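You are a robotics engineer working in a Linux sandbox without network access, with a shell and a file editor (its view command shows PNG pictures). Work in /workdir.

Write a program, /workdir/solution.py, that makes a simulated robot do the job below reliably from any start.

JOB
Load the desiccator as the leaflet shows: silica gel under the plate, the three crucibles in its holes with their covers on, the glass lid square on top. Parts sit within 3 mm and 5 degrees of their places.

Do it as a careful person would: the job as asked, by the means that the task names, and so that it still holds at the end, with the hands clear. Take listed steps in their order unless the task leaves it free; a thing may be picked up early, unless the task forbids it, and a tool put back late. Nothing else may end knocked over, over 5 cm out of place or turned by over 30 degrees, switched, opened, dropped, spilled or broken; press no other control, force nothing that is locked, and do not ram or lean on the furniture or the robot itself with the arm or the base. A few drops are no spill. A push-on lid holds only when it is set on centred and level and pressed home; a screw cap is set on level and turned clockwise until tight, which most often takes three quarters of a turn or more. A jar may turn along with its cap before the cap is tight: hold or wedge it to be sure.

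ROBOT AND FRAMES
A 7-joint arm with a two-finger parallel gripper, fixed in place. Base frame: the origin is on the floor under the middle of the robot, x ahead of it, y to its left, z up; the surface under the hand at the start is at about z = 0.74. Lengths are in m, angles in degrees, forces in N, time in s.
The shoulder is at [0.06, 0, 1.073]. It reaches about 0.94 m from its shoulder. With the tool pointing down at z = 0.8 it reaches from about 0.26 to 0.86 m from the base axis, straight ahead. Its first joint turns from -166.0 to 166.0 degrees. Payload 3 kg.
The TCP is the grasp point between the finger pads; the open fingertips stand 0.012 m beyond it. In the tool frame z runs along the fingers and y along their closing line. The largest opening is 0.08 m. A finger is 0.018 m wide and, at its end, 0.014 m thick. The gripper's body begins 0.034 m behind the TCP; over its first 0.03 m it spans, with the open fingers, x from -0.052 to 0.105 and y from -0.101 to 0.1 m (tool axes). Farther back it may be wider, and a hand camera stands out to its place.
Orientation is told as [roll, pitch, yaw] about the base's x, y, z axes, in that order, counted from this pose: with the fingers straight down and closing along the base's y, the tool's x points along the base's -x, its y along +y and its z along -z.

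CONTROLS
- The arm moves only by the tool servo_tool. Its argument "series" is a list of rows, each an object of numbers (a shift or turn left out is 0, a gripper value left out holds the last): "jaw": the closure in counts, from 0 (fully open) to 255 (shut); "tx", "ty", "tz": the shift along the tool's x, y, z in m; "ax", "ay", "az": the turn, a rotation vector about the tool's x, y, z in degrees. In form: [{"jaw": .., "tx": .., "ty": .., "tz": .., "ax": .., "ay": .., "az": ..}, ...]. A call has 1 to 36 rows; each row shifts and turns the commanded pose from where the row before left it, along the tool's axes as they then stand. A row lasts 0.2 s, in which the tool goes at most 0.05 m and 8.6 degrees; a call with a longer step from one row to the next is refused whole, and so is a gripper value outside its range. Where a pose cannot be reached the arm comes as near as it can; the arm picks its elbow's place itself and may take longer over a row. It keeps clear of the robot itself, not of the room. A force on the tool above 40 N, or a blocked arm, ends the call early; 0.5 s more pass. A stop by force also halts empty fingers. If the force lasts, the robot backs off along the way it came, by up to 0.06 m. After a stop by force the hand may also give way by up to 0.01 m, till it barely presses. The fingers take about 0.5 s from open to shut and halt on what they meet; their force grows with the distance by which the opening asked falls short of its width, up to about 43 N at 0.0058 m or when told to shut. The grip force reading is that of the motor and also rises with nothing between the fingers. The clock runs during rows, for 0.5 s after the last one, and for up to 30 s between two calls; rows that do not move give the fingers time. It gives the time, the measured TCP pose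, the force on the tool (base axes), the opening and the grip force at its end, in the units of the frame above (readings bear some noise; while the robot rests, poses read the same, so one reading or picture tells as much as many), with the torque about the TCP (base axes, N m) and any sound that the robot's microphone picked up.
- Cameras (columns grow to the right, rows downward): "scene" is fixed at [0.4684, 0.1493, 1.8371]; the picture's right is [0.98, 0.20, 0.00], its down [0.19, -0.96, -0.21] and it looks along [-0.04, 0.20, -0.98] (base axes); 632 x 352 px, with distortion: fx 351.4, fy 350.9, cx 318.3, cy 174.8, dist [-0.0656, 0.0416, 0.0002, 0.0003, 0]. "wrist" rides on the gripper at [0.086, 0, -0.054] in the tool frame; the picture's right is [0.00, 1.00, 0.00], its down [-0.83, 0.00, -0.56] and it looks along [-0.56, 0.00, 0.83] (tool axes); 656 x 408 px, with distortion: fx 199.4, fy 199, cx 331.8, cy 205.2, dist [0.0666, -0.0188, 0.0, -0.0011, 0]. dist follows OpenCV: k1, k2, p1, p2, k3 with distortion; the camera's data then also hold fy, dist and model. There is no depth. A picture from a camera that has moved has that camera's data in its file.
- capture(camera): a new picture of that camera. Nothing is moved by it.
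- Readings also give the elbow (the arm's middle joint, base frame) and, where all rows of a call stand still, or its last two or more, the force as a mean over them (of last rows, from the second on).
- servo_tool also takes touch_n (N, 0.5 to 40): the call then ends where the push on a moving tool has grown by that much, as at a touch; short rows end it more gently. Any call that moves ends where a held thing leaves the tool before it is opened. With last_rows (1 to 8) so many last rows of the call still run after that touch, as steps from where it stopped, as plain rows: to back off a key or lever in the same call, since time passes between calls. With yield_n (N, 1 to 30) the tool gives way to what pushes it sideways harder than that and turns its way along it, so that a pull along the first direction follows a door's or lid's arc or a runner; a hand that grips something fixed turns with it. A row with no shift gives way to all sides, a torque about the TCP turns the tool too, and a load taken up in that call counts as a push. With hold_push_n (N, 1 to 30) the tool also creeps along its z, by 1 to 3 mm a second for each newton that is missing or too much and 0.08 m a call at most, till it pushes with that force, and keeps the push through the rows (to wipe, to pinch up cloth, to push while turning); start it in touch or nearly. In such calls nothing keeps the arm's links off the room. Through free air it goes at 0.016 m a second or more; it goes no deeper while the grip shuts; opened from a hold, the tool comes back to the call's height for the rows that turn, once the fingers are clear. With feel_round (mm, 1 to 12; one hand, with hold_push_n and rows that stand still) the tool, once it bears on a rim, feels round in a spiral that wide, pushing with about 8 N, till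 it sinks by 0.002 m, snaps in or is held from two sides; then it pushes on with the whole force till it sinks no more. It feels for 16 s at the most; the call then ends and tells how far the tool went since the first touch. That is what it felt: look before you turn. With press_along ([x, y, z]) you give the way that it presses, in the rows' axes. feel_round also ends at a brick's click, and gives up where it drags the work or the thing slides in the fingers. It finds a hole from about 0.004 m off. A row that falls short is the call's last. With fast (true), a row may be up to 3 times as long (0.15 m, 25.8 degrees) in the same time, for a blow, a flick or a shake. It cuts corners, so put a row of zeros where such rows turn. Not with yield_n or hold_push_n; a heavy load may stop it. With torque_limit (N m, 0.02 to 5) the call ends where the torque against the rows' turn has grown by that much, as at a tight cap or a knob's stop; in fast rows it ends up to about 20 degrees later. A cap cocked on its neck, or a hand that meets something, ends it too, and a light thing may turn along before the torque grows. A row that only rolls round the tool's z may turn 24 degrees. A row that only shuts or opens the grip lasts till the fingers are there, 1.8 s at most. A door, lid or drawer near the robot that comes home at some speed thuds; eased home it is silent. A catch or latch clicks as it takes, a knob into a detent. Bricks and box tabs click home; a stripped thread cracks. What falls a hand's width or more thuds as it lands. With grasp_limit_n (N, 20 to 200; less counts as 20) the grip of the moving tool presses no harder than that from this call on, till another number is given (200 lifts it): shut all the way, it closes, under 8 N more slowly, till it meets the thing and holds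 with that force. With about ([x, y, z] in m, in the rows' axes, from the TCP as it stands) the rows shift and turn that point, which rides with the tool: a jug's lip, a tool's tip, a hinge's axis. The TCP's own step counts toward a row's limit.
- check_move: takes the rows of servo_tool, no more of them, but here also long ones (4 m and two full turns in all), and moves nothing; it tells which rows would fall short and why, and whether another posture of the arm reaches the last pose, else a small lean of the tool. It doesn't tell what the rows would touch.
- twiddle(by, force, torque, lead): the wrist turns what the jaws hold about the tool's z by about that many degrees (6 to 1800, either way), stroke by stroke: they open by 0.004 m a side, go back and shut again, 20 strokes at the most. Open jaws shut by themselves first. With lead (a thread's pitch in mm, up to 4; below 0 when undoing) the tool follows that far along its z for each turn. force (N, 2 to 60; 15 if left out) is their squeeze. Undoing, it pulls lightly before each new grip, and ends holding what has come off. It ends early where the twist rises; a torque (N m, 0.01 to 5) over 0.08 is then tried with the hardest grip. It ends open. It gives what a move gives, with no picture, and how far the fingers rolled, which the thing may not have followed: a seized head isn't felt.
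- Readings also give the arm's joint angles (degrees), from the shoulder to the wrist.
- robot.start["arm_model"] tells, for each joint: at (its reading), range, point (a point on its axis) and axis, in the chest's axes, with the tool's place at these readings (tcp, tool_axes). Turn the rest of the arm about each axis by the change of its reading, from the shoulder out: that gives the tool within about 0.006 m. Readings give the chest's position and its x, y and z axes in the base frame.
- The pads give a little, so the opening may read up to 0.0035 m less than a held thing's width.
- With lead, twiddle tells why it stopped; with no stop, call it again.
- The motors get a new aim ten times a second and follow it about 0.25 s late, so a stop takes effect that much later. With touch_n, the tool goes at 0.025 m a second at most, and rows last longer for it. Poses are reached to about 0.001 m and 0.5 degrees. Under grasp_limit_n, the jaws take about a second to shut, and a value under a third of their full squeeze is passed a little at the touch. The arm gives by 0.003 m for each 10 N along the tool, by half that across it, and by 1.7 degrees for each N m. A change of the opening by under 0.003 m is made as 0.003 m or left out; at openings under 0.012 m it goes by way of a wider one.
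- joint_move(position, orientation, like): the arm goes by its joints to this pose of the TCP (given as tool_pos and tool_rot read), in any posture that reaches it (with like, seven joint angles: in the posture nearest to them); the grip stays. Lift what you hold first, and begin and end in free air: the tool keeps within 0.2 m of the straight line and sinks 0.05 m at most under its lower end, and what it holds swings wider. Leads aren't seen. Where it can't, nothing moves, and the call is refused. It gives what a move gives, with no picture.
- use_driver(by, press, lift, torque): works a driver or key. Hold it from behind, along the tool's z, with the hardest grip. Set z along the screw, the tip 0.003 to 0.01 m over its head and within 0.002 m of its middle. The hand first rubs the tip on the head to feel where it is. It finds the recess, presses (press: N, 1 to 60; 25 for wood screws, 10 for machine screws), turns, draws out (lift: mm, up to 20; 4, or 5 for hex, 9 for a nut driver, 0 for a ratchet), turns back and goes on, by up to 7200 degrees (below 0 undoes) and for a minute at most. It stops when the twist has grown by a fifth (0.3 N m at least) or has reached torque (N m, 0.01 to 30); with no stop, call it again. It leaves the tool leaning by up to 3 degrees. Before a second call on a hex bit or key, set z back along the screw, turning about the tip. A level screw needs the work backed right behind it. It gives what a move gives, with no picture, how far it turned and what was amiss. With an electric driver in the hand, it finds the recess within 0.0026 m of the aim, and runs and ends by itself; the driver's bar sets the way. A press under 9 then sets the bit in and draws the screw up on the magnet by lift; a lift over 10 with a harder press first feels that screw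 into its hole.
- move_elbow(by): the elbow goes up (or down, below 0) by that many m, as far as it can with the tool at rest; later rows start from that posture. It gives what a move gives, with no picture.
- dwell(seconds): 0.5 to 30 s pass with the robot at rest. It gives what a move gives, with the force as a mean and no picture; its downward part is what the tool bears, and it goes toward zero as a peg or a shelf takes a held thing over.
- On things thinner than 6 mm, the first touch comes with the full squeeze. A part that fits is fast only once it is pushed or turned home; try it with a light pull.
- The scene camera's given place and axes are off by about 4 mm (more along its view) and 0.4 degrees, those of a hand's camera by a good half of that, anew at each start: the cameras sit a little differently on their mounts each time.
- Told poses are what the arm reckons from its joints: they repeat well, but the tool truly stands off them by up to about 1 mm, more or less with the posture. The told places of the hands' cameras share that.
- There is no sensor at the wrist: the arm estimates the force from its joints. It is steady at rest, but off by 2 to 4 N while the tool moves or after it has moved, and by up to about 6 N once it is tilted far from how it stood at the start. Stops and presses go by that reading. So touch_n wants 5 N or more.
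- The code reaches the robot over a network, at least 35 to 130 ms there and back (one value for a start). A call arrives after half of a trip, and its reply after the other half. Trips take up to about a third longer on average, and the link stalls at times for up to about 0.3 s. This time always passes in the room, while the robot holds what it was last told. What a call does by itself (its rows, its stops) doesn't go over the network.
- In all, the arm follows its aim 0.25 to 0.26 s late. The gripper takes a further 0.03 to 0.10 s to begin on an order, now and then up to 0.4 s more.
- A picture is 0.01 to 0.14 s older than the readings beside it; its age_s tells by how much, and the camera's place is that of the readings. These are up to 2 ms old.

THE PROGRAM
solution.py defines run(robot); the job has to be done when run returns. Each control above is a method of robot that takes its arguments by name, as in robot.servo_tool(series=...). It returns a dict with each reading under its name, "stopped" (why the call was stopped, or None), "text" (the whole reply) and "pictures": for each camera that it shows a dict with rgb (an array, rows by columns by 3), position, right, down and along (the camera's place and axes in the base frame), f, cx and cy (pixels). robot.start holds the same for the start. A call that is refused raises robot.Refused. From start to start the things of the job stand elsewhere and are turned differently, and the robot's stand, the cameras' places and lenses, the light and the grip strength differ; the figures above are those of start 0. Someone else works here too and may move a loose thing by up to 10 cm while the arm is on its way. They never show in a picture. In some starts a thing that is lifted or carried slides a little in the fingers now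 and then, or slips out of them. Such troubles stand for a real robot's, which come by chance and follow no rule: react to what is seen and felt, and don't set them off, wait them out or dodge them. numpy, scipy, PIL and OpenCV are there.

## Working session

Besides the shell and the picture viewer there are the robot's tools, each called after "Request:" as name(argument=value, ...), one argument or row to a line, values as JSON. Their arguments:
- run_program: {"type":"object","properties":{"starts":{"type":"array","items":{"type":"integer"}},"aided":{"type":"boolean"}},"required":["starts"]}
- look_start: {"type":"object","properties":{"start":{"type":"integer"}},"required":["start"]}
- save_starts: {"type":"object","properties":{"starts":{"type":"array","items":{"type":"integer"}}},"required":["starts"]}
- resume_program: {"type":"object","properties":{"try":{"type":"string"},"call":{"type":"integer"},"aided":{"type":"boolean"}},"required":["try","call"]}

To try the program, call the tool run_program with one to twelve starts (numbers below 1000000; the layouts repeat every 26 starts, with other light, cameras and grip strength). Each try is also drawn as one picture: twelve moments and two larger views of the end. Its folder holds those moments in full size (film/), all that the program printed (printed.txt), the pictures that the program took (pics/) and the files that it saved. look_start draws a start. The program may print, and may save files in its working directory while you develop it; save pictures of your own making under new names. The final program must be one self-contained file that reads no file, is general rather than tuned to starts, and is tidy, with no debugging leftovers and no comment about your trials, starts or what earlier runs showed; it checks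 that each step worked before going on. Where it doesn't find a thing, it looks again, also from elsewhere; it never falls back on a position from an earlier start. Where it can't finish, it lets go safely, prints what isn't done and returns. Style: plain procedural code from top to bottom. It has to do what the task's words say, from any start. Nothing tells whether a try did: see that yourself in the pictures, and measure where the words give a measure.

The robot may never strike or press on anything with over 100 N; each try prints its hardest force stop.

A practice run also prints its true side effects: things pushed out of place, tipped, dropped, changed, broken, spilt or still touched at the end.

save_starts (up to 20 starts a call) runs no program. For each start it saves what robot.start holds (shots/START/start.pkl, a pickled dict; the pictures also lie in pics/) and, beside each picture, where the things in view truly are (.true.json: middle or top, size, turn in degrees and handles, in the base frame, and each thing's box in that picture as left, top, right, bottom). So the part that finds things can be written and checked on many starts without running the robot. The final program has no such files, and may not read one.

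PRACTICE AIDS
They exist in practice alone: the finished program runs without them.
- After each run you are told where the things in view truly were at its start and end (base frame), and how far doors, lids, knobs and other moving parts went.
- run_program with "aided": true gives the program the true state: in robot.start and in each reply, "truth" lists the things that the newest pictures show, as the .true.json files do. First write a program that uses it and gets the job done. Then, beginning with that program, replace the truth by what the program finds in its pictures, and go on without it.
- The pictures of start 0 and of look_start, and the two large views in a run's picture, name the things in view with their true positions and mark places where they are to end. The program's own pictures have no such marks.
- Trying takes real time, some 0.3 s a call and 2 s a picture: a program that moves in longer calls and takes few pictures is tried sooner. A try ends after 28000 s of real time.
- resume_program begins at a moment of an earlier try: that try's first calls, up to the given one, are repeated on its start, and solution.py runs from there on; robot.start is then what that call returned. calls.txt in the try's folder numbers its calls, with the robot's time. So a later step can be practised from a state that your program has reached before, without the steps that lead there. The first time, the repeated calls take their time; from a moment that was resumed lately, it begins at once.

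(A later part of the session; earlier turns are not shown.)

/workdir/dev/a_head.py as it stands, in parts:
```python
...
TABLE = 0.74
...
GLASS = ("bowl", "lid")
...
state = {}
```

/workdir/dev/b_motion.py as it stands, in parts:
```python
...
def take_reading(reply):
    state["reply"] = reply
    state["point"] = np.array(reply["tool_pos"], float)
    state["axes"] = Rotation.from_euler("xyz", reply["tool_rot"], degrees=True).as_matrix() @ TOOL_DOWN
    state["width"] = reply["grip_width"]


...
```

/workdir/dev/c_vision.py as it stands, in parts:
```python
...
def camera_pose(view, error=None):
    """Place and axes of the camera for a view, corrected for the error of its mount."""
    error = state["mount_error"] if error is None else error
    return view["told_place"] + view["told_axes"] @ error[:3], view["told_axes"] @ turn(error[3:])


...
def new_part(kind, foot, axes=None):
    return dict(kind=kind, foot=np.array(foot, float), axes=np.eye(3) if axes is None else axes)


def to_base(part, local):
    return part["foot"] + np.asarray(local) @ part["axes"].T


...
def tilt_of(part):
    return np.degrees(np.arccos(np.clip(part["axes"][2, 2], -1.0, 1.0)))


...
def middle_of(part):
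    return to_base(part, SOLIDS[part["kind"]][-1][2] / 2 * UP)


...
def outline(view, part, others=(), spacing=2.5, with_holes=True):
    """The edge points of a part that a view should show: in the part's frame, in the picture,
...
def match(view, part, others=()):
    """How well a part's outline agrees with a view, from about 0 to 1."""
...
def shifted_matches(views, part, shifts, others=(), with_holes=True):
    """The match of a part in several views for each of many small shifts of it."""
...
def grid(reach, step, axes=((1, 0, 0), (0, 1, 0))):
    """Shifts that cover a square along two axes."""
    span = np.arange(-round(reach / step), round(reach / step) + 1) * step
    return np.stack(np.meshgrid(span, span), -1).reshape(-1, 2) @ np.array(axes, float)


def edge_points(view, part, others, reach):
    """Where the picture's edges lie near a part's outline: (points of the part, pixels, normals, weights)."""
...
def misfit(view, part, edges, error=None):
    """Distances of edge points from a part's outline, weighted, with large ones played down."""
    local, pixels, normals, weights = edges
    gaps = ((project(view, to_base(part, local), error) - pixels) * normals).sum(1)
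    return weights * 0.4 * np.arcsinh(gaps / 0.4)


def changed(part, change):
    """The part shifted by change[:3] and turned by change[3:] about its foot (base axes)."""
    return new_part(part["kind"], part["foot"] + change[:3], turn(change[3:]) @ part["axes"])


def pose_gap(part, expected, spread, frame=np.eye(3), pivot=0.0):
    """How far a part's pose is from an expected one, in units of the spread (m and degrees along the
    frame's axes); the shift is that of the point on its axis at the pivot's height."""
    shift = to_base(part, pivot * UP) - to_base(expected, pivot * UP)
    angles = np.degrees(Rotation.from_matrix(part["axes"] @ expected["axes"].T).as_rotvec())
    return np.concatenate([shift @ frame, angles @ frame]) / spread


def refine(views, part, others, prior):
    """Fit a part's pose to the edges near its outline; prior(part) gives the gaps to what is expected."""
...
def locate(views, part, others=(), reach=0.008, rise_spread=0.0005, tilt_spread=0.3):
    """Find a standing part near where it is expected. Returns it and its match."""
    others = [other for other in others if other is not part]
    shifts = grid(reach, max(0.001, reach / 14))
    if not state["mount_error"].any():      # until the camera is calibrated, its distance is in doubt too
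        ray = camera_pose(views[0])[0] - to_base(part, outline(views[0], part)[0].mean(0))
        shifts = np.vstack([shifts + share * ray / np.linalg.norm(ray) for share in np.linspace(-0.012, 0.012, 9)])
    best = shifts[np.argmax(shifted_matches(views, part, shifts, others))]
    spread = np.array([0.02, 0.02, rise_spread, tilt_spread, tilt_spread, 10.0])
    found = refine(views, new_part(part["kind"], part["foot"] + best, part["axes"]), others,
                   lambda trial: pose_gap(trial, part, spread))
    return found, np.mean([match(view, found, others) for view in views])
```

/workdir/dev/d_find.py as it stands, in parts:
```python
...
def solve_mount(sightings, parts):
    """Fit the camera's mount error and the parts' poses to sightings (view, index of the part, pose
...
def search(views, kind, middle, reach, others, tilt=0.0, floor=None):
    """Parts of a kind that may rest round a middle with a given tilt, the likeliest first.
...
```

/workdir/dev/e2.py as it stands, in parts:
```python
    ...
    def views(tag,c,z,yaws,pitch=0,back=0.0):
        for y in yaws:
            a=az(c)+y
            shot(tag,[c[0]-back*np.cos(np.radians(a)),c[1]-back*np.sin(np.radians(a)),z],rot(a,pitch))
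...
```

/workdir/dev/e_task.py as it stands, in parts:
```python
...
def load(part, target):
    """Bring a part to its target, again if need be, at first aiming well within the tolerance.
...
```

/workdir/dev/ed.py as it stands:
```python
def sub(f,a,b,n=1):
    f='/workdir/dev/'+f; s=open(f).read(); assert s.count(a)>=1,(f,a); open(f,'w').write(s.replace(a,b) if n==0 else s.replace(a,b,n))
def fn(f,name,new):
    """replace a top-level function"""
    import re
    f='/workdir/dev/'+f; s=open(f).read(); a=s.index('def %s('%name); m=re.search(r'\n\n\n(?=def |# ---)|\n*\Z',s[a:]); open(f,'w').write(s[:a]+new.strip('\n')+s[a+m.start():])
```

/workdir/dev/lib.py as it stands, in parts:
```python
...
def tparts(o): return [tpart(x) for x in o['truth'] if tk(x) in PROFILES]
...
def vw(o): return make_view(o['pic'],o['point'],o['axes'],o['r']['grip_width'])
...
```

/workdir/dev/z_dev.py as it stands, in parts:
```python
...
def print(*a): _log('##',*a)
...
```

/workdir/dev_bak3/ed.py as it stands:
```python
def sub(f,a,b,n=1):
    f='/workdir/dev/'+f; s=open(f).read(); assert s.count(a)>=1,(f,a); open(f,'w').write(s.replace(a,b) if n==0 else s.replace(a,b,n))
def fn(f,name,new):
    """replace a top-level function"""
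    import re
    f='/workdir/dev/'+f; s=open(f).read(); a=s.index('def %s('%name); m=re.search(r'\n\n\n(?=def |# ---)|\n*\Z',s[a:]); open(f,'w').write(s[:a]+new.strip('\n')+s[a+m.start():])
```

```bash
cd /workdir; grep -n "in doubt too" dev/c_vision.py; (OMP_NUM_THREADS=1 python3 dev/t_me.py 0 3 > /tmp/o0.txt 2>&1 &  OMP_NUM_THREADS=1 python3 dev/t_me.py 1 4 > /tmp/o1.txt 2>&1; wait); cat /tmp/o0.txt /tmp/o1.txt | cut -c1-120
```

```text
339:    if not state["mount_error"].any():      # until the camera is calibrated, its distance is in doubt too
022_start1 [ 0. -0. -8.] plate [0] 0.65 0.99 bowl [0] 0.47 NONE
022_start1 [3. 2. 8.] plate [0] 0.59 0.99 bowl [0] 0.53 0.86 cal True 0.1
022_start13 [-5. -0. -8.] plate [0] 0.69 0.99 bowl [0] 0.40 NONE
022_start13 [1. 2. 8.] plate [0] 0.55 0.99 bowl [0] 0.48 0.73 cal True 0.5
022_start4 [ 2.  0. -8.] plate [0] 0.71 0.99 bowl [0] 0.36 NONE
022_start4 [-2. -0.  8.] plate [0] 0.55 0.99 bowl [0] 0.44 0.97 cal True 0.1
022_start6 [-1. -0. -8.] plate [0] 0.69 0.98 bowl [0] 0.55 NONE
022_start6 [3. 2. 8.] plate [0] 0.65 0.98 bowl [0] 0.49 0.96 cal True 0.1
035_start0 [ 4.  3. -8.] plate [0] 0.40 0.99 bowl [0] 0.37 NONE
035_start0 [-3.  1.  8.] plate [0] 0.61 0.99 bowl [0] 0.48 0.98 cal True 0.1
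035_start11 [-1. -3. -8.] plate [0] 0.67 0.99 bowl [0] 0.45 NONE
035_start11 [3. 3. 8.] plate [0] 0.56 0.99 bowl [0] 0.48 0.95 cal True 0.1
035_start15 [ 2. -1. -8.] plate [0] 0.69 0.99 bowl [0] 0.37 NONE
035_start15 [0. 4. 8.] plate [0] 0.64 0.99 bowl [0] 0.47 0.98 cal True 0.1
035_start19 [-3.  1. -8.] plate [0] 0.58 0.98 bowl [0] 0.41 NONE
035_start19 [-1.  3.  8.] plate [0] 0.58 0.98 bowl [0] 0.53 0.91 cal True 0.1
035_start21 [ 0. -1. -8.] plate [0] 0.58 0.99 bowl [0] 0.48 NONE
035_start21 [-0. -2.  8.] plate [0] 0.47 0.99 bowl [0] 0.60 0.95 cal True 0.2
035_start3 [-5.  1. -8.] plate [0] 0.62 0.99 bowl [0] 0.43 NONE
035_start3 [ 1. -2.  8.] plate [0] 0.59 0.99 bowl [0] 0.53 NONE
038_start105 [ 2.  2. -8.] plate [0] 0.59 0.99 bowl [0] 0.39 NONE
038_start105 [-3.  1.  8.] plate [0] 0.63 0.99 bowl [0] 0.50 0.97 cal True 0.1
038_start108 [ 1.  3. -8.] plate [0] 0.49 0.99 bowl [0] 0.38 NONE
038_start108 [-5.  3.  8.] plate [0] 0.57 0.99 bowl [0] 0.50 0.90 cal True 0.2
022_start12 [  1.   2. -10.] plate [0] 0.52 0.99 bowl [0] 0.34 NONE
022_start12 [-2.  2. 10.] plate [0] 0.51 0.99 bowl [0] 0.35 0.97 cal True 0.2
022_start2 [ -2.  -0. -10.] plate [0] 0.53 0.98 bowl [0] 0.41 NONE
022_start2 [-2. -1. 10.] plate [0] 0.57 0.98 bowl [0] 0.50 0.98 cal True 0.2
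022_start5 [ -8.  -5. -10.] plate [0] 0.49 0.99 bowl [0] 0.40 NONE
022_start5 [ 6. -3. 10.] plate [0] 0.48 0.99 bowl [1] 0.38 NONE
022_start9 [ -1.  -5. -10.] plate [0] 0.54 0.99 bowl [] 0.00 NONE
022_start9 [-0. -3. 10.] plate [0] 0.40 0.99 bowl [] 0.00 0.97 cal False 10.0
035_start10 [  2.   3. -10.] plate [0] 0.51 0.99 bowl [0] 0.38 NONE
035_start10 [ 3. -3. 10.] plate [0] 0.40 0.99 bowl [0] 0.36 0.95 cal True 0.1
035_start14 [  0.   1. -10.] plate [0] 0.44 0.98 bowl [0] 0.34 NONE
035_start14 [ 1.  2. 10.] plate [0] 0.55 0.98 bowl [0] 0.44 0.96 cal True 0.2
035_start18 [ -2.   2. -10.] plate [0] 0.66 0.98 bowl [0] 0.31 NONE
035_start18 [-0. -1. 10.] plate [0] 0.54 0.98 bowl [0] 0.45 0.97 cal True 0.2
035_start2 [  3.   2. -10.] plate [0] 0.54 0.98 bowl [0] 0.41 NONE
035_start2 [ 3.  1. 10.] plate [0] 0.61 0.98 bowl [0] 0.49 0.98 cal True 0.2
035_start23 [ -0.   0. -10.] plate [0] 0.67 0.99 bowl [0] 0.31 NONE
035_start23 [-0.  2. 10.] plate [0] 0.46 0.99 bowl [0] 0.42 0.93 cal True 0.2
035_start7 [  5.  -0. -10.] plate [0] 0.56 0.99 bowl [0] 0.27 NONE
035_start7 [ 0.  0. 10.] plate [0] 0.49 0.99 bowl [0] 0.37 0.91 cal True 0.2
038_start107 [  4.  -4. -10.] plate [0] 0.55 0.99 bowl [0] 0.47 NONE
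038_start107 [-4.  2. 10.] plate [0] 0.60 0.99 bowl [0] 0.44 0.92 cal True 0.1
038_start115 [ -1.   1. -10.] plate [0] 0.55 0.99 bowl [0] 0.36 NONE
038_start115 [ 0. -3. 10.] plate [0] 0.54 0.99 bowl [0] 0.42 0.97 cal True 0.2
```

```bash
cd /workdir; cat > dev/t_me2.py <<'EOF'
exec(open('/workdir/dev/lib.py').read()); exec(open('/workdir/dev/e_task.py').read())
runs=sorted(glob.glob('runs/035*')+glob.glob('runs/038*')+glob.glob('runs/022*')); R=[]
for run in runs:
    D=pickle.load(open(run+'/views.pkl','rb')); cal=D[-1]['cal']
    L=open(run+'/log.txt').read()
    if L.split('> calibrate')[0].count('pic ')!=5: continue
    D=D[:11]; state['mount_error']=np.zeros(6)
    for o in D:
        p=o['pic']; p['rgb']=cv2.imdecode(p['rgb'],1); take_reading(o['r']); o['point'],o['axes']=state['point'],state['axes']
    V=[vw(o) for o in D[5:11]]; pl=[p for p in D[5]['parts'] if p['kind']=='plate']; fitted=pl
    for _ in range(2):
        loc=[locate([v],fitted[0],(),0.012,0.004,0.7) for v in V[:5]]
        fitted,mis=solve_mount([(v,0,f) for v,(f,_) in zip(V,loc)],pl)
    b=[p for p in D[5]['parts'] if p['kind']=='bowl'][0]
    f,m=locate([V[5]],b,(),0.008,0.004,0.2)
    R.append([*((state['mount_error']-cal)*1000),(f['foot'][2]-TABLE)*1000,m,fitted[0]['foot'][2]*1000-740])
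R=np.array(R); np.set_printoptions(precision=2,suppress=True,linewidth=150); print(len(R)); print(R.mean(0),R.std(0),np.abs(R).max(0),sep='\n')
EOF
python3 dev/t_me2.py
```

```text
24
[ 0.02  0.08 -0.11  0.04 -0.1   0.1   0.19  0.87  4.16]
[0.09 1.24 1.8  0.3  0.44 0.58 2.1  0.19 2.19]
[0.4  3.1  4.56 1.25 2.18 2.43 5.66 0.97 9.48]
```

```bash
cd /workdir; cat > /tmp/p7.py <<'EOF'
exec(open('/workdir/dev/ed.py').read())
sub('c_vision.py','''        ray = camera_pose(views[0])[0] - to_base(part, outline(views[0], part)[0].mean(0))
        shifts = np.vstack([shifts + share * ray / np.linalg.norm(ray) for share in np.linspace(-0.012, 0.012, 9)])
''','''        ray = camera_pose(views[0])[0] - middle_of(part)
        shifts = np.vstack([grid(0.015, 0.0015) + share * ray / ray[2] for share in np.linspace(-0.012, 0.012, 9)])
''')
EOF
python3 /tmp/p7.py; (OMP_NUM_THREADS=1 python3 dev/t_me.py 0 3 > /tmp/o0.txt 2>&1 &  OMP_NUM_THREADS=1 python3 dev/t_me.py 1 4 > /tmp/o1.txt 2>&1; wait); cat /tmp/o0.txt /tmp/o1.txt | cut -c1-120
```

```text
022_start1 [ 0. -0. -8.] plate [0] 0.65 0.99 bowl [0] 0.47 NONE
022_start1 [3. 2. 8.] plate [0] 0.59 0.99 bowl [0] 0.53 0.86 cal True 0.1
022_start13 [-5. -0. -8.] plate [0] 0.69 0.99 bowl [0] 0.40 NONE
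022_start13 [1. 2. 8.] plate [0] 0.55 0.99 bowl [0] 0.48 0.72 cal True 0.5
022_start4 [ 2.  0. -8.] plate [0] 0.71 0.99 bowl [0] 0.36 NONE
022_start4 [-2. -0.  8.] plate [0] 0.55 0.99 bowl [0] 0.44 0.97 cal True 0.2
022_start6 [-1. -0. -8.] plate [0] 0.69 0.98 bowl [0] 0.55 NONE
022_start6 [3. 2. 8.] plate [0] 0.65 0.98 bowl [0] 0.49 0.96 cal True 0.1
035_start0 [ 4.  3. -8.] plate [0] 0.40 0.99 bowl [0] 0.37 NONE
035_start0 [-3.  1.  8.] plate [0] 0.61 0.99 bowl [0] 0.48 0.98 cal True 0.1
035_start11 [-1. -3. -8.] plate [0] 0.67 0.99 bowl [0] 0.45 NONE
035_start11 [3. 3. 8.] plate [0] 0.56 0.99 bowl [0] 0.48 0.95 cal True 0.1
035_start15 [ 2. -1. -8.] plate [0] 0.69 0.99 bowl [0] 0.37 NONE
035_start15 [0. 4. 8.] plate [0] 0.64 0.99 bowl [0] 0.47 0.98 cal True 0.1
035_start19 [-3.  1. -8.] plate [0] 0.58 0.98 bowl [0] 0.41 NONE
035_start19 [-1.  3.  8.] plate [0] 0.58 0.98 bowl [0] 0.53 0.91 cal True 0.1
035_start21 [ 0. -1. -8.] plate [0] 0.58 0.99 bowl [0] 0.48 NONE
035_start21 [-0. -2.  8.] plate [0] 0.47 0.99 bowl [0] 0.60 0.95 cal True 0.2
035_start3 [-5.  1. -8.] plate [0] 0.62 0.99 bowl [0] 0.43 NONE
035_start3 [ 1. -2.  8.] plate [0] 0.59 0.99 bowl [0] 0.53 0.91 cal True 0.2
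038_start105 [ 2.  2. -8.] plate [0] 0.59 0.99 bowl [0] 0.39 NONE
038_start105 [-3.  1.  8.] plate [0] 0.63 0.99 bowl [0] 0.50 0.97 cal True 0.1
038_start108 [ 1.  3. -8.] plate [0] 0.49 0.99 bowl [0] 0.38 NONE
038_start108 [-5.  3.  8.] plate [0] 0.57 0.99 bowl [0] 0.50 0.90 cal True 0.2
022_start12 [  1.   2. -10.] plate [0] 0.52 0.99 bowl [0] 0.34 NONE
022_start12 [-2.  2. 10.] plate [0] 0.51 0.99 bowl [0] 0.35 0.97 cal True 0.2
022_start2 [ -2.  -0. -10.] plate [0] 0.53 0.98 bowl [0] 0.41 NONE
022_start2 [-2. -1. 10.] plate [0] 0.57 0.98 bowl [0] 0.50 0.98 cal True 0.2
022_start5 [ -8.  -5. -10.] plate [0] 0.49 0.99 bowl [0] 0.40 NONE
022_start5 [ 6. -3. 10.] plate [0] 0.48 0.99 bowl [1] 0.38 0.89 cal True 0.3
022_start9 [ -1.  -5. -10.] plate [0] 0.54 0.99 bowl [] 0.00 NONE
022_start9 [-0. -3. 10.] plate [0] 0.40 0.99 bowl [] 0.00 0.97 cal False 10.0
035_start10 [  2.   3. -10.] plate [0] 0.51 0.99 bowl [0] 0.38 NONE
035_start10 [ 3. -3. 10.] plate [0] 0.40 0.99 bowl [0] 0.36 0.94 cal True 0.1
035_start14 [  0.   1. -10.] plate [0] 0.44 0.98 bowl [0] 0.34 NONE
035_start14 [ 1.  2. 10.] plate [0] 0.55 0.98 bowl [0] 0.44 0.96 cal True 0.2
035_start18 [ -2.   2. -10.] plate [0] 0.66 0.98 bowl [0] 0.31 NONE
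035_start18 [-0. -1. 10.] plate [0] 0.54 0.98 bowl [0] 0.45 0.97 cal True 0.2
035_start2 [  3.   2. -10.] plate [0] 0.54 0.98 bowl [0] 0.41 NONE
035_start2 [ 3.  1. 10.] plate [0] 0.61 0.98 bowl [0] 0.49 0.98 cal True 0.2
035_start23 [ -0.   0. -10.] plate [0] 0.67 0.99 bowl [0] 0.31 NONE
035_start23 [-0.  2. 10.] plate [0] 0.46 0.99 bowl [0] 0.42 0.93 cal True 0.2
035_start7 [  5.  -0. -10.] plate [0] 0.56 0.99 bowl [0] 0.27 NONE
035_start7 [ 0.  0. 10.] plate [0] 0.49 0.99 bowl [0] 0.37 0.91 cal True 0.2
038_start107 [  4.  -4. -10.] plate [0] 0.55 0.99 bowl [0] 0.47 NONE
038_start107 [-4.  2. 10.] plate [0] 0.60 0.99 bowl [0] 0.44 0.92 cal True 0.1
038_start115 [ -1.   1. -10.] plate [0] 0.55 0.99 bowl [0] 0.36 NONE
038_start115 [ 0. -3. 10.] plate [0] 0.54 0.99 bowl [0] 0.42 0.97 cal True 0.2
```

```bash
cd /workdir; cat > /tmp/d.py <<'EOF'
exec(open('/workdir/dev/lib.py').read())
D=load('runs/040_start117'); o=D[4]; v=vw(o); t=[p for p in tparts(o) if p['kind']=='bowl'][0]
c=search([v],'bowl',t['foot'],0.15,[])[0]; print(c['foot']-t['foot'])
ray=camera_pose(v)[0]-middle_of(c)
for share in np.linspace(-0.012,0.012,9):
    S=grid(0.015,0.0015)+share*ray/ray[2]; sc=shifted_matches([v],c,S); k=np.argmax(sc)
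    print(round(share,3),sc[k].round(2),((c['foot']+S[k]-t['foot'])*1000).round(1),round(match(v,new_part('bowl',c['foot']+S[k])),2))
print(locate([v],c,(),0.004,0.003,0.1))
EOF
python3 /tmp/d.py
```

```text
[-0.0025  0.      0.    ]
-0.012 0.4 [  6.    7.4 -12. ] 0.39
-0.009 0.49 [ 1.6 -1.2 -9. ] 0.51
-0.006 0.97 [ 0.2 -0.8 -6. ] 0.97
-0.003 0.8 [ 0.4 -1.9 -3. ] 0.8
0.0 0.44 [-5.5 -1.5  0. ] 0.44
0.003 0.38 [-9.9 -4.1  3. ] 0.37
0.006 0.3 [ -6.7 -11.2   6. ] 0.29
0.009 0.28 [-14.1 -13.8   9. ] 0.27
0.012 0.27 [-17.   -2.9  12. ] 0.26
({'kind': 'bowl', 'foot': array([0.58044789, 0.40794332, 0.7386656 ]), 'axes': array([[ 9.92834960e-01, -1.19493636e-01, -1.14402169e-04],
       [ 1.19493570e-01,  9.92834862e-01, -4.73375809e-04],
       [ 1.70147859e-04,  4.56313728e-04,  9.99999881e-01]])}, np.float64(0.44219557459307884))
```

```bash
cd /workdir; tail -16 dev/c_vision.py; cat >> /tmp/d.py <<'EOF'
S=np.vstack([grid(0.015, 0.0015) + share * ray / ray[2] for share in np.linspace(-0.012, 0.012, 9)])
sc=shifted_matches([v],c,S); k=np.argmax(sc); print(sc[k],S[k])
st=new_part('bowl',c['foot']+S[k]); spread=np.array([0.02,0.02,0.003,0.1,0.1,10.0])
e=edge_points(v,st,(),3.0); print(len(e[0]),(misfit(v,st,e)**2).sum(),pose_gap(st,c,spread))
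f=refine([v],st,(),lambda tr:pose_gap(tr,c,spread)); print(f['foot']-t['foot'])
EOF
python3 /tmp/d.py | tail -3
```

```text
              for angle in np.arange(-60, 60, 2.5)]
    return max(trials, key=lambda trial: sum(match(view, trial, others) for view in views))


def locate(views, part, others=(), reach=0.008, rise_spread=0.0005, tilt_spread=0.3):
    """Find a standing part near where it is expected. Returns it and its match."""
    others = [other for other in others if other is not part]
    shifts = grid(reach, max(0.001, reach / 14))
    if not state["mount_error"].any():      # until the camera is calibrated, its distance is in doubt too
        ray = camera_pose(views[0])[0] - middle_of(part)
        shifts = np.vstack([grid(0.015, 0.0015) + share * ray / ray[2] for share in np.linspace(-0.012, 0.012, 9)])
    best = shifts[np.argmax(shifted_matches(views, part, shifts, others))]
    spread = np.array([0.02, 0.02, rise_spread, tilt_spread, tilt_spread, 10.0])
    found = refine(views, new_part(part["kind"], part["foot"] + best, part["axes"]), others,
                   lambda trial: pose_gap(trial, part, spread))
    return found, np.mean([match(view, found, others) for view in views])
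0.9658447504043579 [ 0.00273327 -0.00079121 -0.006     ]
288 42.58277612124492 [ 0.13666334 -0.03956044 -2.          0.          0.          0.        ]
[-0.00255211 -0.00305668 -0.0013344 ]
```

```bash
cd /workdir; cat >> /tmp/d.py <<'EOF'
part=st
for reach in (3.0,2.0,1.5):
    e=edge_points(v,part,(),reach)
    def gaps(ch):
        tr=changed(part,ch); return np.concatenate([misfit(v,tr,e),pose_gap(tr,c,spread)])
    fit=least_squares(gaps,np.zeros(6),x_scale=[0.001]*3+[0.02]*3,method='lm',max_nfev=120)
    print(reach,len(e[0]),(gaps(np.zeros(6))**2).sum(),2*fit.cost,fit.x.round(4),fit.nfev); part=changed(part,fit.x); print(match(v,part))
EOF
python3 /tmp/d.py | tail -6; python3 -c "import scipy;print(scipy.__version__)"
```

```text
3.0 288 46.6030180172111 6.278149533480597 [-0.0015 -0.0013  0.0038 -0.0004  0.0006  0.1807] 20
0.6494175872357836
2.0 287 110.55586956677726 7.884452862995986 [-9.000e-04 -8.000e-04  1.600e-03  2.000e-04 -1.000e-04 -2.295e-01] 21
0.3349615737143594
1.5 147 112.76641021025151 7.1982455731953285 [-0.0004 -0.0002 -0.0007  0.0006 -0.0007  0.1686] 11
0.44219557459307884
1.16.1
```

```bash
cd /workdir; cp dev/c_vision.py /tmp/c_before.py; cat > /tmp/p8.py <<'EOF'
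exec(open('/workdir/dev/ed.py').read())
sub('c_vision.py','''    spread = np.array([0.02, 0.02, rise_spread, tilt_spread, tilt_spread, 10.0])
''','''    spin_spread = 0.5 if part["kind"] in GLASS and tilt_of(part) < 10.0 else 10.0    # spin would mimic a smaller rim
    spread = np.array([0.02, 0.02, rise_spread, tilt_spread, tilt_spread, spin_spread])
''')
EOF
python3 /tmp/p8.py; (OMP_NUM_THREADS=1 python3 dev/t_me.py 0 3 > /tmp/o0.txt 2>&1 &  OMP_NUM_THREADS=1 python3 dev/t_me.py 1 4 > /tmp/o1.txt 2>&1; wait); cat /tmp/o0.txt /tmp/o1.txt | cut -c1-120
```

```text
022_start1 [ 0. -0. -8.] plate [0] 0.65 0.99 bowl [0] 0.47 0.86 cal True 0.2
022_start1 [3. 2. 8.] plate [0] 0.59 0.99 bowl [0] 0.53 0.86 cal True 0.1
022_start13 [-5. -0. -8.] plate [0] 0.69 0.99 bowl [0] 0.40 0.73 cal True 0.4
022_start13 [1. 2. 8.] plate [0] 0.55 0.99 bowl [0] 0.48 0.73 cal True 0.5
022_start4 [ 2.  0. -8.] plate [0] 0.71 0.99 bowl [0] 0.36 0.97 cal True 0.2
022_start4 [-2. -0.  8.] plate [0] 0.55 0.99 bowl [0] 0.44 0.97 cal True 0.1
022_start6 [-1. -0. -8.] plate [0] 0.69 0.98 bowl [0] 0.55 0.96 cal True 0.1
022_start6 [3. 2. 8.] plate [0] 0.65 0.98 bowl [0] 0.49 0.96 cal True 0.1
035_start0 [ 4.  3. -8.] plate [0] 0.40 0.99 bowl [0] 0.37 0.98 cal True 0.3
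035_start0 [-3.  1.  8.] plate [0] 0.61 0.99 bowl [0] 0.48 0.98 cal True 0.1
035_start11 [-1. -3. -8.] plate [0] 0.67 0.99 bowl [0] 0.45 0.95 cal True 0.1
035_start11 [3. 3. 8.] plate [0] 0.56 0.99 bowl [0] 0.48 0.95 cal True 0.1
035_start15 [ 2. -1. -8.] plate [0] 0.69 0.99 bowl [0] 0.37 0.98 cal True 0.1
035_start15 [0. 4. 8.] plate [0] 0.64 0.99 bowl [0] 0.47 0.98 cal True 0.1
035_start19 [-3.  1. -8.] plate [0] 0.58 0.98 bowl [0] 0.41 0.91 cal True 0.1
035_start19 [-1.  3.  8.] plate [0] 0.58 0.98 bowl [0] 0.53 0.91 cal True 0.1
035_start21 [ 0. -1. -8.] plate [0] 0.58 0.99 bowl [0] 0.48 0.95 cal True 0.2
035_start21 [-0. -2.  8.] plate [0] 0.47 0.99 bowl [0] 0.60 0.95 cal True 0.2
035_start3 [-5.  1. -8.] plate [0] 0.62 0.99 bowl [0] 0.43 0.91 cal True 0.1
035_start3 [ 1. -2.  8.] plate [0] 0.59 0.99 bowl [0] 0.53 0.91 cal True 0.2
038_start105 [ 2.  2. -8.] plate [0] 0.59 0.99 bowl [0] 0.39 0.97 cal True 0.3
038_start105 [-3.  1.  8.] plate [0] 0.63 0.99 bowl [0] 0.50 0.97 cal True 0.1
038_start108 [ 1.  3. -8.] plate [0] 0.49 0.99 bowl [0] 0.38 0.90 cal True 0.1
038_start108 [-5.  3.  8.] plate [0] 0.57 0.99 bowl [0] 0.50 0.90 cal True 0.2
022_start12 [  1.   2. -10.] plate [0] 0.52 0.99 bowl [0] 0.34 0.97 cal True 0.3
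022_start12 [-2.  2. 10.] plate [0] 0.51 0.99 bowl [0] 0.35 0.97 cal True 0.2
022_start2 [ -2.  -0. -10.] plate [0] 0.53 0.98 bowl [0] 0.41 0.98 cal True 0.1
022_start2 [-2. -1. 10.] plate [0] 0.57 0.98 bowl [0] 0.50 0.98 cal True 0.2
022_start5 [ -8.  -5. -10.] plate [0] 0.49 0.99 bowl [0] 0.40 0.90 cal True 0.2
022_start5 [ 6. -3. 10.] plate [0] 0.48 0.99 bowl [1] 0.38 0.89 cal True 0.3
022_start9 [ -1.  -5. -10.] plate [0] 0.54 0.99 bowl [] 0.00 0.97 cal False 10.0
022_start9 [-0. -3. 10.] plate [0] 0.40 0.99 bowl [] 0.00 0.97 cal False 10.0
035_start10 [  2.   3. -10.] plate [0] 0.51 0.99 bowl [0] 0.38 0.94 cal True 0.3
035_start10 [ 3. -3. 10.] plate [0] 0.40 0.99 bowl [0] 0.36 0.95 cal True 0.1
035_start14 [  0.   1. -10.] plate [0] 0.44 0.98 bowl [0] 0.34 0.96 cal True 0.2
035_start14 [ 1.  2. 10.] plate [0] 0.55 0.98 bowl [0] 0.44 0.96 cal True 0.2
035_start18 [ -2.   2. -10.] plate [0] 0.66 0.98 bowl [0] 0.31 0.98 cal True 0.2
035_start18 [-0. -1. 10.] plate [0] 0.54 0.98 bowl [0] 0.45 0.97 cal True 0.2
035_start2 [  3.   2. -10.] plate [0] 0.54 0.98 bowl [0] 0.41 0.98 cal True 0.2
035_start2 [ 3.  1. 10.] plate [0] 0.61 0.98 bowl [0] 0.49 0.98 cal True 0.2
035_start23 [ -0.   0. -10.] plate [0] 0.67 0.99 bowl [0] 0.31 0.93 cal True 0.2
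035_start23 [-0.  2. 10.] plate [0] 0.46 0.99 bowl [0] 0.42 0.93 cal True 0.2
035_start7 [  5.  -0. -10.] plate [0] 0.56 0.99 bowl [0] 0.27 0.91 cal True 0.2
035_start7 [ 0.  0. 10.] plate [0] 0.49 0.99 bowl [0] 0.37 0.91 cal True 0.2
038_start107 [  4.  -4. -10.] plate [0] 0.55 0.99 bowl [0] 0.47 0.90 cal False 10.0
038_start107 [-4.  2. 10.] plate [0] 0.60 0.99 bowl [0] 0.44 0.92 cal True 0.1
038_start115 [ -1.   1. -10.] plate [0] 0.55 0.99 bowl [0] 0.36 0.97 cal True 0.3
038_start115 [ 0. -3. 10.] plate [0] 0.54 0.99 bowl [0] 0.42 0.97 cal True 0.2
```

```bash
cd /workdir; ls; ls dev dev_bak3; cat build.sh; wc -l solution.py dev/*.py
```

```text
__pycache__
build.sh
dev
dev_bak1
dev_bak2
dev_bak3
lg.sh
pics
res.sh
runs
shots
solution.py
start0
view
dev:
a_head.py
aid1.py
b_motion.py
c_vision.py
cal0.npy
cals.pkl
ch.sh
d_find.py
e1.py
e2.py
e3.py
e4.py
e_task.py
ed.py
last.sh
lib.py
m1.py
m2.py
mot.py
moved.py
odd.txt
sheet.py
slips.py
t_bias.py
t_bo.py
t_bw.py
t_cal.py
t_conf.py
t_dest.py
t_dim.py
t_drift.py
t_e.py
t_f.py
t_far.py
t_g.py
t_hc.py
t_hc2.py
t_hc3.py
t_held.py
t_j.py
t_k.py
t_lid.py
t_lid2.py
t_lie.py
t_lie2.py
t_loc.py
t_me.py
t_me2.py
t_odd.py
t_p.py
t_set.py
t_sh.py
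t_sh2.py
t_sur.py
t_tilt.py
t_two.py
t_z.py
tl.sh
v.py
v2.py
vis0.py
w_resume.py
x_drop.py
x_rep.py
x_seat.py
x_slip.py
y_chaos.py
z_dev.py

dev_bak3:
a_head.py
aid1.py
b_motion.py
c_vision.py
cal0.npy
cals.pkl
ch.sh
d_find.py
e1.py
e2.py
e3.py
e4.py
e_task.py
ed.py
last.sh
lib.py
m1.py
m2.py
mot.py
moved.py
odd.txt
sheet.py
slips.py
solution_final1.py
solution_final2.py
t_bias.py
t_bo.py
t_cal.py
t_conf.py
t_dest.py
t_dim.py
t_drift.py
t_e.py
t_f.py
t_far.py
t_g.py
t_hc.py
t_held.py
t_j.py
t_k.py
t_lid.py
t_lid2.py
t_lie.py
t_lie2.py
t_loc.py
t_odd.py
t_p.py
t_set.py
t_sh.py
t_sh2.py
t_sur.py
t_tilt.py
t_two.py
t_z.py
tl.sh
v.py
v2.py
vis0.py
w_resume.py
x_drop.py
x_rep.py
x_seat.py
x_slip.py
y_chaos.py
z_dev.py
#!/bin/bash
cd /workdir; cat dev/a_head.py dev/b_motion.py dev/c_vision.py dev/d_find.py dev/e_task.py > solution.py
[ "$1" = dev ] && cat dev/z_dev.py >> solution.py
[ -n "$2" ] && sed "s/=KINDS/='$2'.split(',')/" dev/y_chaos.py >> solution.py
python3 -m py_compile solution.py; python3 -m pyflakes solution.py 2>/dev/null; wc -l solution.py
  1647 solution.py
   103 dev/a_head.py
    90 dev/aid1.py
   211 dev/b_motion.py
   347 dev/c_vision.py
   174 dev/d_find.py
    30 dev/e1.py
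    27 dev/e2.py
     9 dev/e3.py
     8 dev/e4.py
   816 dev/e_task.py
     6 dev/ed.py
    44 dev/lib.py
    30 dev/m1.py
    28 dev/m2.py
    30 dev/mot.py
    11 dev/moved.py
     9 dev/sheet.py
    16 dev/slips.py
    22 dev/t_bias.py
    23 dev/t_bo.py
    10 dev/t_bw.py
    15 dev/t_cal.py
    18 dev/t_conf.py
    25 dev/t_dest.py
    36 dev/t_dim.py
    15 dev/t_drift.py
    10 dev/t_e.py
    13 dev/t_f.py
    19 dev/t_far.py
    11 dev/t_g.py
    26 dev/t_hc.py
    24 dev/t_hc2.py
    12 dev/t_hc3.py
    22 dev/t_held.py
     6 dev/t_j.py
    20 dev/t_k.py
    13 dev/t_lid.py
    16 dev/t_lid2.py
    19 dev/t_lie.py
    13 dev/t_lie2.py
    25 dev/t_loc.py
    28 dev/t_me.py
    17 dev/t_me2.py
    24 dev/t_odd.py
     9 dev/t_p.py
    13 dev/t_set.py
    12 dev/t_sh.py
    13 dev/t_sh2.py
    10 dev/t_sur.py
    28 dev/t_tilt.py
    21 dev/t_two.py
     9 dev/t_z.py
    18 dev/v.py
     9 dev/v2.py
    30 dev/vis0.py
    15 dev/w_resume.py
    26 dev/x_drop.py
    10 dev/x_rep.py
    30 dev/x_seat.py
    26 dev/x_slip.py
    12 dev/y_chaos.py
    72 dev/z_dev.py
  4481 total
```

```bash
cd /workdir; cat dev/a_head.py dev/b_motion.py
```

```text
"""Load a desiccator: silica gel can, plate, three crucibles, their covers, glass lid.

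The parts are round, so each is found and measured by fitting the outline of its profile to the edges
in the hand camera's pictures. Each is then taken, set in its place and looked at again; one that was
moved, slipped or sits badly is found anew and brought again. The job itself is at the end of the file.
"""
import cv2
import numpy as np
from scipy.optimize import least_squares
from scipy.spatial.transform import Rotation

# ---------------------------------------------------------------- dimensions (m)
# A part's frame has its origin in the middle of its foot, with z along its axis.

TABLE = 0.74
TRAY_FLOOR = 0.004
TRAY_RIM = 0.010
BOWL_FLOOR = 0.006
BOWL_LEDGE = 0.046
BOWL_RIM = 0.086
BOWL_INSIDE = 0.0755
PLATE_TOP = 0.005
HOLE_RADIUS = 0.0146
HOLE_OFFSET = 0.039
CRUCIBLE_SINK = 0.017       # how far a crucible's foot lies under the plate's top
CRUCIBLE_PIVOT = 0.0205     # the height over its foot about which it rocks in its hole
LYING_TILT = 76.4           # of the axis of a crucible that lies on its side, in degrees
COVER_SINK = 0.006          # how far a cover's plug reaches into its crucible

# Upright tubes (outer radius, inner radius, top) that enclose each part.
SOLIDS = {
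    "bowl": [(0.090, 0.0545, BOWL_LEDGE), (0.090, BOWL_INSIDE, BOWL_RIM)],
    "can": [(0.028, 0.0, 0.030)],
    "plate": [(0.073, 0.0, 0.006), (0.0075, 0.0, 0.052)],
    "crucible": [(0.020, 0.0, 0.040)],
    "cover": [(0.022, 0.0, 0.009), (0.006, 0.0, 0.022)],
    "lid": [(0.090, 0.0, 0.007), (0.078, 0.0, 0.025), (0.058, 0.0, 0.042), (0.035, 0.0, 0.050),
            (0.017, 0.0, 0.078)],
}
# Balls (height on the axis, radius) that enclose a crucible whichever way it lies.
FALLEN_CRUCIBLE = [(0.006, 0.013), (0.019, 0.016), (0.034, 0.021)]

# Profiles as corners (radius, height) in mm, from the foot outwards, up and back in. With each
# corner: the sign of the brightness step going outwards (0: either, None: not used) where its circle
# is an outline, where it is a crease, and along the outline of the wall that leads to the next corner.
PROFILES = {
    "can": [(27.6, 0.8, -1, None, -1), (27.6, 29.7, -1, None, None)],
    "plate": [(72.9, 0, None, None, None), (72.9, 4.7, -1, None, None), (7, 4.7, None, 1, 0),
              (7, 50.5, None, None, None), (6, 51.5, 0, None, None)],
    "crucible": [(10.2, 0, 0, None, 0), (19.9, 40, -1, -1, None), (17.7, 40, 1, 1, None),
                 (8, 3, None, None, None)],
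    "cover": [(15, 0, None, None, None), (16, 5.9, None, None, None), (21.4, 5.9, -1, None, None),
              (21.9, 8.2, -1, None, None), (5.9, 8.8, None, None, 0), (6.1, 21.2, None, None, None),
              (5.5, 22.1, 0, -1, None)],
    "bowl": [(89.3, 78, None, None, None), (89.3, 86, 0, 0, None), (76.4, 86, 1, 1, None),
             (74.4, 46, None, None, None)],
    "lid": [(89.6, 0, 0, None, None), (89.6, 6.1, 0, None, None), (79.5, 6.1, None, 0, None),
            (11, 50, None, None, None), (11, 58, None, None, None), (16.8, 62, 0, None, 0),
            (16.8, 74, 0, 0, None), (12.9, 78, 0, 0, None)],
}
GLASS = ("bowl", "lid")
PORCELAIN = ("crucible", "cover")
COUNTS = {"plate": 1, "bowl": 1, "lid": 1, "can": 1, "crucible": 3, "cover": 3}

# The match of its outline with a picture from which a part counts as seen.
SURE = {"plate": 0.6, "bowl": 0.5, "lid": 0.38, "can": 0.55, "crucible": 0.55, "cover": 0.56}
# The least swing of a part in the fingers that the camera tells from none, in degrees. A cover shows
# too little of itself there to be measured; a bad hold on it is felt and seen when it is set down.
SWING_SEEN = {"plate": 2.5, "lid": 2.5, "can": 1.5, "crucible": 2.0}

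# How a dropped part may come to rest in or on the bowl: its tilt in degrees and the height
# of its lowest edge over the table.
STANCES = {
    "can": [(0, BOWL_FLOOR), (0, BOWL_RIM)],
    "plate": [(0, BOWL_LEDGE), (0, BOWL_RIM), (12, 0.044), (22, 0.040), (32, 0.036)],
    "crucible": [(0, 0.034), (0, 0.051), (0, BOWL_RIM), (LYING_TILT, 0.051), (30, 0.038), (48, 0.044)],
    "cover": [(0, 0.068), (0, 0.051), (0, 0.080)],
    "lid": [(0, BOWL_RIM)],
}

# Height of the TCP over the part's foot, width there, opening to come with, to let go with, squeeze.
GRIPS = {
    "can": dict(height=0.034, width=0.055, opening=0.078, release=0.066, force=20),
    "plate": dict(height=0.044, width=0.014, opening=0.050, release=0.035, force=200),
    "crucible": dict(height=0.042, width=0.039, opening=0.054, release=0.047, force=25),
    "cover": dict(height=0.0235, width=0.012, opening=0.034, release=0.022, force=25),
    "lid": dict(height=0.071, width=0.034, opening=0.070, release=0.055, force=200),
}
CARRY_HEIGHT = TABLE + 0.115    # of a carried part's foot
LEANS = (0, 5, -5, 10, -10, 15, -15, -20, -25, -30, -35, -40, -45)
RIGHTING_LEANS = range(-55, 40, 5)

UP = np.array([0.0, 0.0, 1.0])
FLAT = np.array([1.0, 1.0, 0.0])
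TOOL_DOWN = np.diag([-1.0, 1.0, -1.0])
FULL_OPENING = 0.08
ARM_SPAN = 0.7165           # usable distance from the shoulder to the wrist
UPPER_ARM, FOREARM, FOREARM_KINK = 0.3266, 0.3928, 12.1
WRIST_BACK, WRIST_ASIDE = 0.207, 0.088
LINE_OF_SIGHT = np.linspace(0.45, 1.0, 8)[:, None] * [0.086, 0.0, -0.054]     # of the camera, in the tool frame
SWIVEL_RANGE = (-105.0, 195.0)

state = {}

# ---------------------------------------------------------------- moving the arm

def turn(vector):
    return Rotation.from_rotvec(vector).as_matrix()


def turn_onto(first, second):
    """The least turn that takes one unit vector to another."""
    normal = np.cross(first, second)
    sine = np.linalg.norm(normal)
    return turn(normal / max(sine, 1e-9) * np.arctan2(sine, first @ second))


def direction(degrees):
    return np.array([np.cos(np.radians(degrees)), np.sin(np.radians(degrees)), 0.0])


def bearing(point):
    """Direction from the shoulder to a point, in degrees."""
    offset = np.asarray(point)[:2] - state["shoulder"][:2]
    return np.degrees(np.arctan2(offset[1], offset[0]))


def tool_axes(point, swivel=0.0, lean=0.0):
    """Tool axes at a point. With swivel 0 the camera is on the robot's side of the fingers;
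    with a positive lean the fingers point away from the camera's side."""
    angles = [0.0, -lean, bearing(point) + swivel]
    return Rotation.from_euler("xyz", angles, degrees=True).as_matrix() @ TOOL_DOWN


def swivel_of(point, axes):
    heading = np.degrees(np.arctan2(axes[1, 1], axes[0, 1])) - 90.0
    return (heading - bearing(point) + 135.0) % 360.0 - 135.0


def wrist_place(point, axes):
    """Where the wrist is, seen from the shoulder, for a pose of the tool."""
    along = axes[:, 2]
    flange = point - WRIST_BACK * along - state["shoulder"]
    aside = flange - (flange @ along) * along
    return flange - WRIST_ASIDE * aside / np.linalg.norm(aside)


def reachable(point, axes):
    """Whether the arm is long enough for a pose and its wrist need not bend too far backwards."""
    wrist = wrist_place(point, axes)
    span = np.linalg.norm(wrist)
    if not 0.25 < span < ARM_SPAN:
        return False
    outward = direction(bearing(state["shoulder"] + wrist))
    at_wrist = np.arccos((FOREARM ** 2 + span ** 2 - UPPER_ARM ** 2) / (2 * FOREARM * span))
    forearm_slope = np.degrees(np.arcsin(wrist[2] / span) - at_wrist) - FOREARM_KINK
    tool_slope = np.degrees(np.arctan2(axes[:, 2] @ outward, -axes[2, 2])) - 90.0
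    sideways = abs(axes[:, 2] @ np.cross(UP, outward))
    return forearm_slope - tool_slope > (-18.0 if sideways < 0.15 else 10.0)


def within_reach(point, axes):
    """The point, drawn in towards the robot where the arm would be too short for it."""
    point = np.array(point, float)
    for _ in range(60):
        if np.linalg.norm(wrist_place(point, axes)) < ARM_SPAN:
            break
        point -= 0.002 * direction(bearing(point))
    return point


def take_reading(reply):
    state["reply"] = reply
    state["point"] = np.array(reply["tool_pos"], float)
    state["axes"] = Rotation.from_euler("xyz", reply["tool_rot"], degrees=True).as_matrix() @ TOOL_DOWN
    state["width"] = reply["grip_width"]


def rows_to(goal, goal_axes, step):
    """Rows along a straight line as far as the arm's reach allows; the wrist swivels the way that
    its last joint can."""
    start, start_axes = state["point"], state["axes"]
    first, last = swivel_of(start, start_axes), swivel_of(goal, goal_axes)
    sweep = np.radians(last - first + bearing(goal) - bearing(start))
    rest = Rotation.from_matrix(start_axes.T @ turn(-sweep * UP) @ goal_axes).as_rotvec()
    angle = np.degrees(np.hypot(sweep, np.linalg.norm(rest)))
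    count = int(np.ceil(max(np.linalg.norm(goal - start) / step, angle / 7.0, 1e-6)))
    rows, point, axes = [], start, start_axes
    for share in np.arange(1, count + 1) / count:
        next_axes = turn(sweep * share * UP) @ start_axes @ turn(rest * share)
        next_point = start + share * (goal - start)
        if angle > 10.0 and share < 1.0:
            next_point = within_reach(next_point, next_axes)
        shift = axes.T @ (next_point - point)
        shift *= min(1.0, 0.049 / max(np.linalg.norm(shift), 1e-9))
        angles = np.degrees(Rotation.from_matrix(axes.T @ next_axes).as_rotvec())
        rows.append(dict(zip(("tx", "ty", "tz", "ax", "ay", "az"), map(float, [*shift, *angles]))))
        point, axes = point + axes @ shift, next_axes
    return rows


def move(goal, axes=None, step=0.03, touch=None, opening=None):
    """Move the TCP to a pose. Returns False if it was stopped on its way or does not get there."""
    goal = np.asarray(goal, float)
    axes = state["axes"] if axes is None else axes
    options = {} if touch is None else {"touch_n": touch}
    for _ in range(4):
        rows = rows_to(goal, axes, step)[:35] + [{"tz": 0.0}]
        if opening is not None:
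            rows[0]["jaw"] = jaw_counts(opening)
        take_reading(state["robot"].servo_tool(series=rows, **options))
        if state["reply"]["stopped"]:
            return False
        if np.linalg.norm(goal - state["point"]) < 0.004 and np.trace(axes.T @ state["axes"]) > 2.998:
            return True
    return False


def jaw_counts(opening):
    return int(round(255 * (1.0 - np.clip(opening / FULL_OPENING, 0.0, 1.0))))


def set_jaws(opening, force=200):
    rows = [{"jaw": jaw_counts(opening)}, {"tz": 0.0}]
    take_reading(state["robot"].servo_tool(series=rows, grasp_limit_n=force))


def rise(height, step=0.03):
    goal = np.array([*state["point"][:2], height])
    return height < state["point"][2] + 0.001 or move(within_reach(goal, state["axes"]), step=step)


def raise_elbow():
    """Bring the elbow back up if it has swung far to one side. Returns whether it had."""
    aside = np.cross(UP, direction(bearing(state["point"])))
    swung = abs((state["reply"]["elbow"] - state["shoulder"]) @ aside) > 0.16
    if swung:
        take_reading(state["robot"].move_elbow(by=0.3))
    return swung


def travel(goal, axes, height, opening=None):
    """Go up to a clear height, across, and down to the goal. Returns False if stopped on the way."""
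    over = within_reach([*goal[:2], max(height, goal[2])], axes)
    done = rise(height) and move(over, axes, opening=opening)
    return done and (over[2] < goal[2] + 0.001 or move(within_reach(goal, axes), axes))


# ---------------------------------------------------------------- choosing a grip

def box_points(xs, ys, zs):
    spans = [np.linspace(a, b, 2 + int(abs(b - a) / 0.008)) for a, b in (xs, ys, zs)]
    return np.stack(np.meshgrid(*spans), -1).reshape(-1, 3)


def hand_points(opening):
    """Points that fill the fingers, the hand's body and its camera, in the tool frame."""
    half = opening / 2
    boxes = [((-0.021, 0.021), (-0.102, 0.102), (-0.040, -0.034)),
             ((-0.030, 0.030), (-0.102, 0.102), (-0.064, -0.060)),
             ((-0.052, -0.045), (-0.022, 0.022), (-0.052, -0.044)),
             ((0.070, 0.105), (-0.022, 0.022), (-0.060, -0.050))]
    boxes += [((x, x), (-0.04, 0.04), (-0.20, -0.10)) for x in (-0.055, 0.055)]
    for side in (-1, 1):
        boxes.append(((-0.009, 0.009), (side * half, side * (half + 0.014)), (-0.006, 0.012)))
        boxes.append(((-0.010, 0.010), (side * half, side * (half + 0.020)), (-0.020, -0.014)))
        boxes.append(((-0.010, 0.010), (side * half, side * (half + 0.026)), (-0.034, -0.028)))
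    return np.vstack([box_points(*box) for box in boxes])


def tubes_of(part):
    """Upright tubes (axis, outer radius, inner radius, height of the top) that enclose a part as it lies."""
    if has_fallen(part):
        balls = [(to_base(part, height * UP), radius) for height, radius in FALLEN_CRUCIBLE]
        return [(middle, radius, 0.0, middle[2] + radius) for middle, radius in balls]
    return [(part["foot"], outer, inner, part["foot"][2] + top) for outer, inner, top in SOLIDS[part["kind"]]]


def clearance(points, others):
    """Least distance from points to the table and to the other parts."""
    least = points[:, 2].min() - TABLE - TRAY_RIM + 0.004
    for other in others:
        for middle, outer, inner, top in tubes_of(other):
            apart = np.hypot(points[:, 0] - middle[0], points[:, 1] - middle[1])
            aside = np.maximum(apart - outer, inner - apart)
            least = min(least, np.hypot(np.maximum(aside, 0), np.maximum(points[:, 2] - top, 0)).min())
    return least


def room_at(point, axes, hand, others):
    """The clearance of the hand in a pose; none if the arm cannot take that pose."""
    return clearance(point + hand @ axes.T, others) if reachable(point, axes) else 0.0


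def grip_pose(part, swivel, lean):
    """Where the TCP stands, and how it is turned, to hold a part."""
    point = to_base(part, GRIPS[part["kind"]]["height"] * UP)
    return point, turn_onto(UP, part["axes"][:, 2]) @ tool_axes(point, swivel, lean)


def best_swivel(part, lean, opening, others, blocked=()):
    """The best (cost, swivel) at which the hand can stand round a part, or None."""
    hand = hand_points(opening)
    others = [other for other in others if distance(other, part) < 0.3]
    choices = []
    for swivel in np.arange(SWIVEL_RANGE[0], SWIVEL_RANGE[1] + 1, 7.5):
        point, axes = grip_pose(part, swivel, lean)
        gap = room_at(point, axes, hand, others)
        if gap > 0.002:
            cost = abs(swivel - (0.0 if lean >= 0 else 180.0)) / 60.0
            cost += 2.0 * (clearance(point + LINE_OF_SIGHT @ axes.T, others) < 0.002)
            cost += 3.0 * sum(abs(swivel - bad) < 20.0 for bad in blocked)
            choices.append((cost + 0.03 / min(gap, 0.015) - 2.0, swivel))
    return min(choices, default=None)
```

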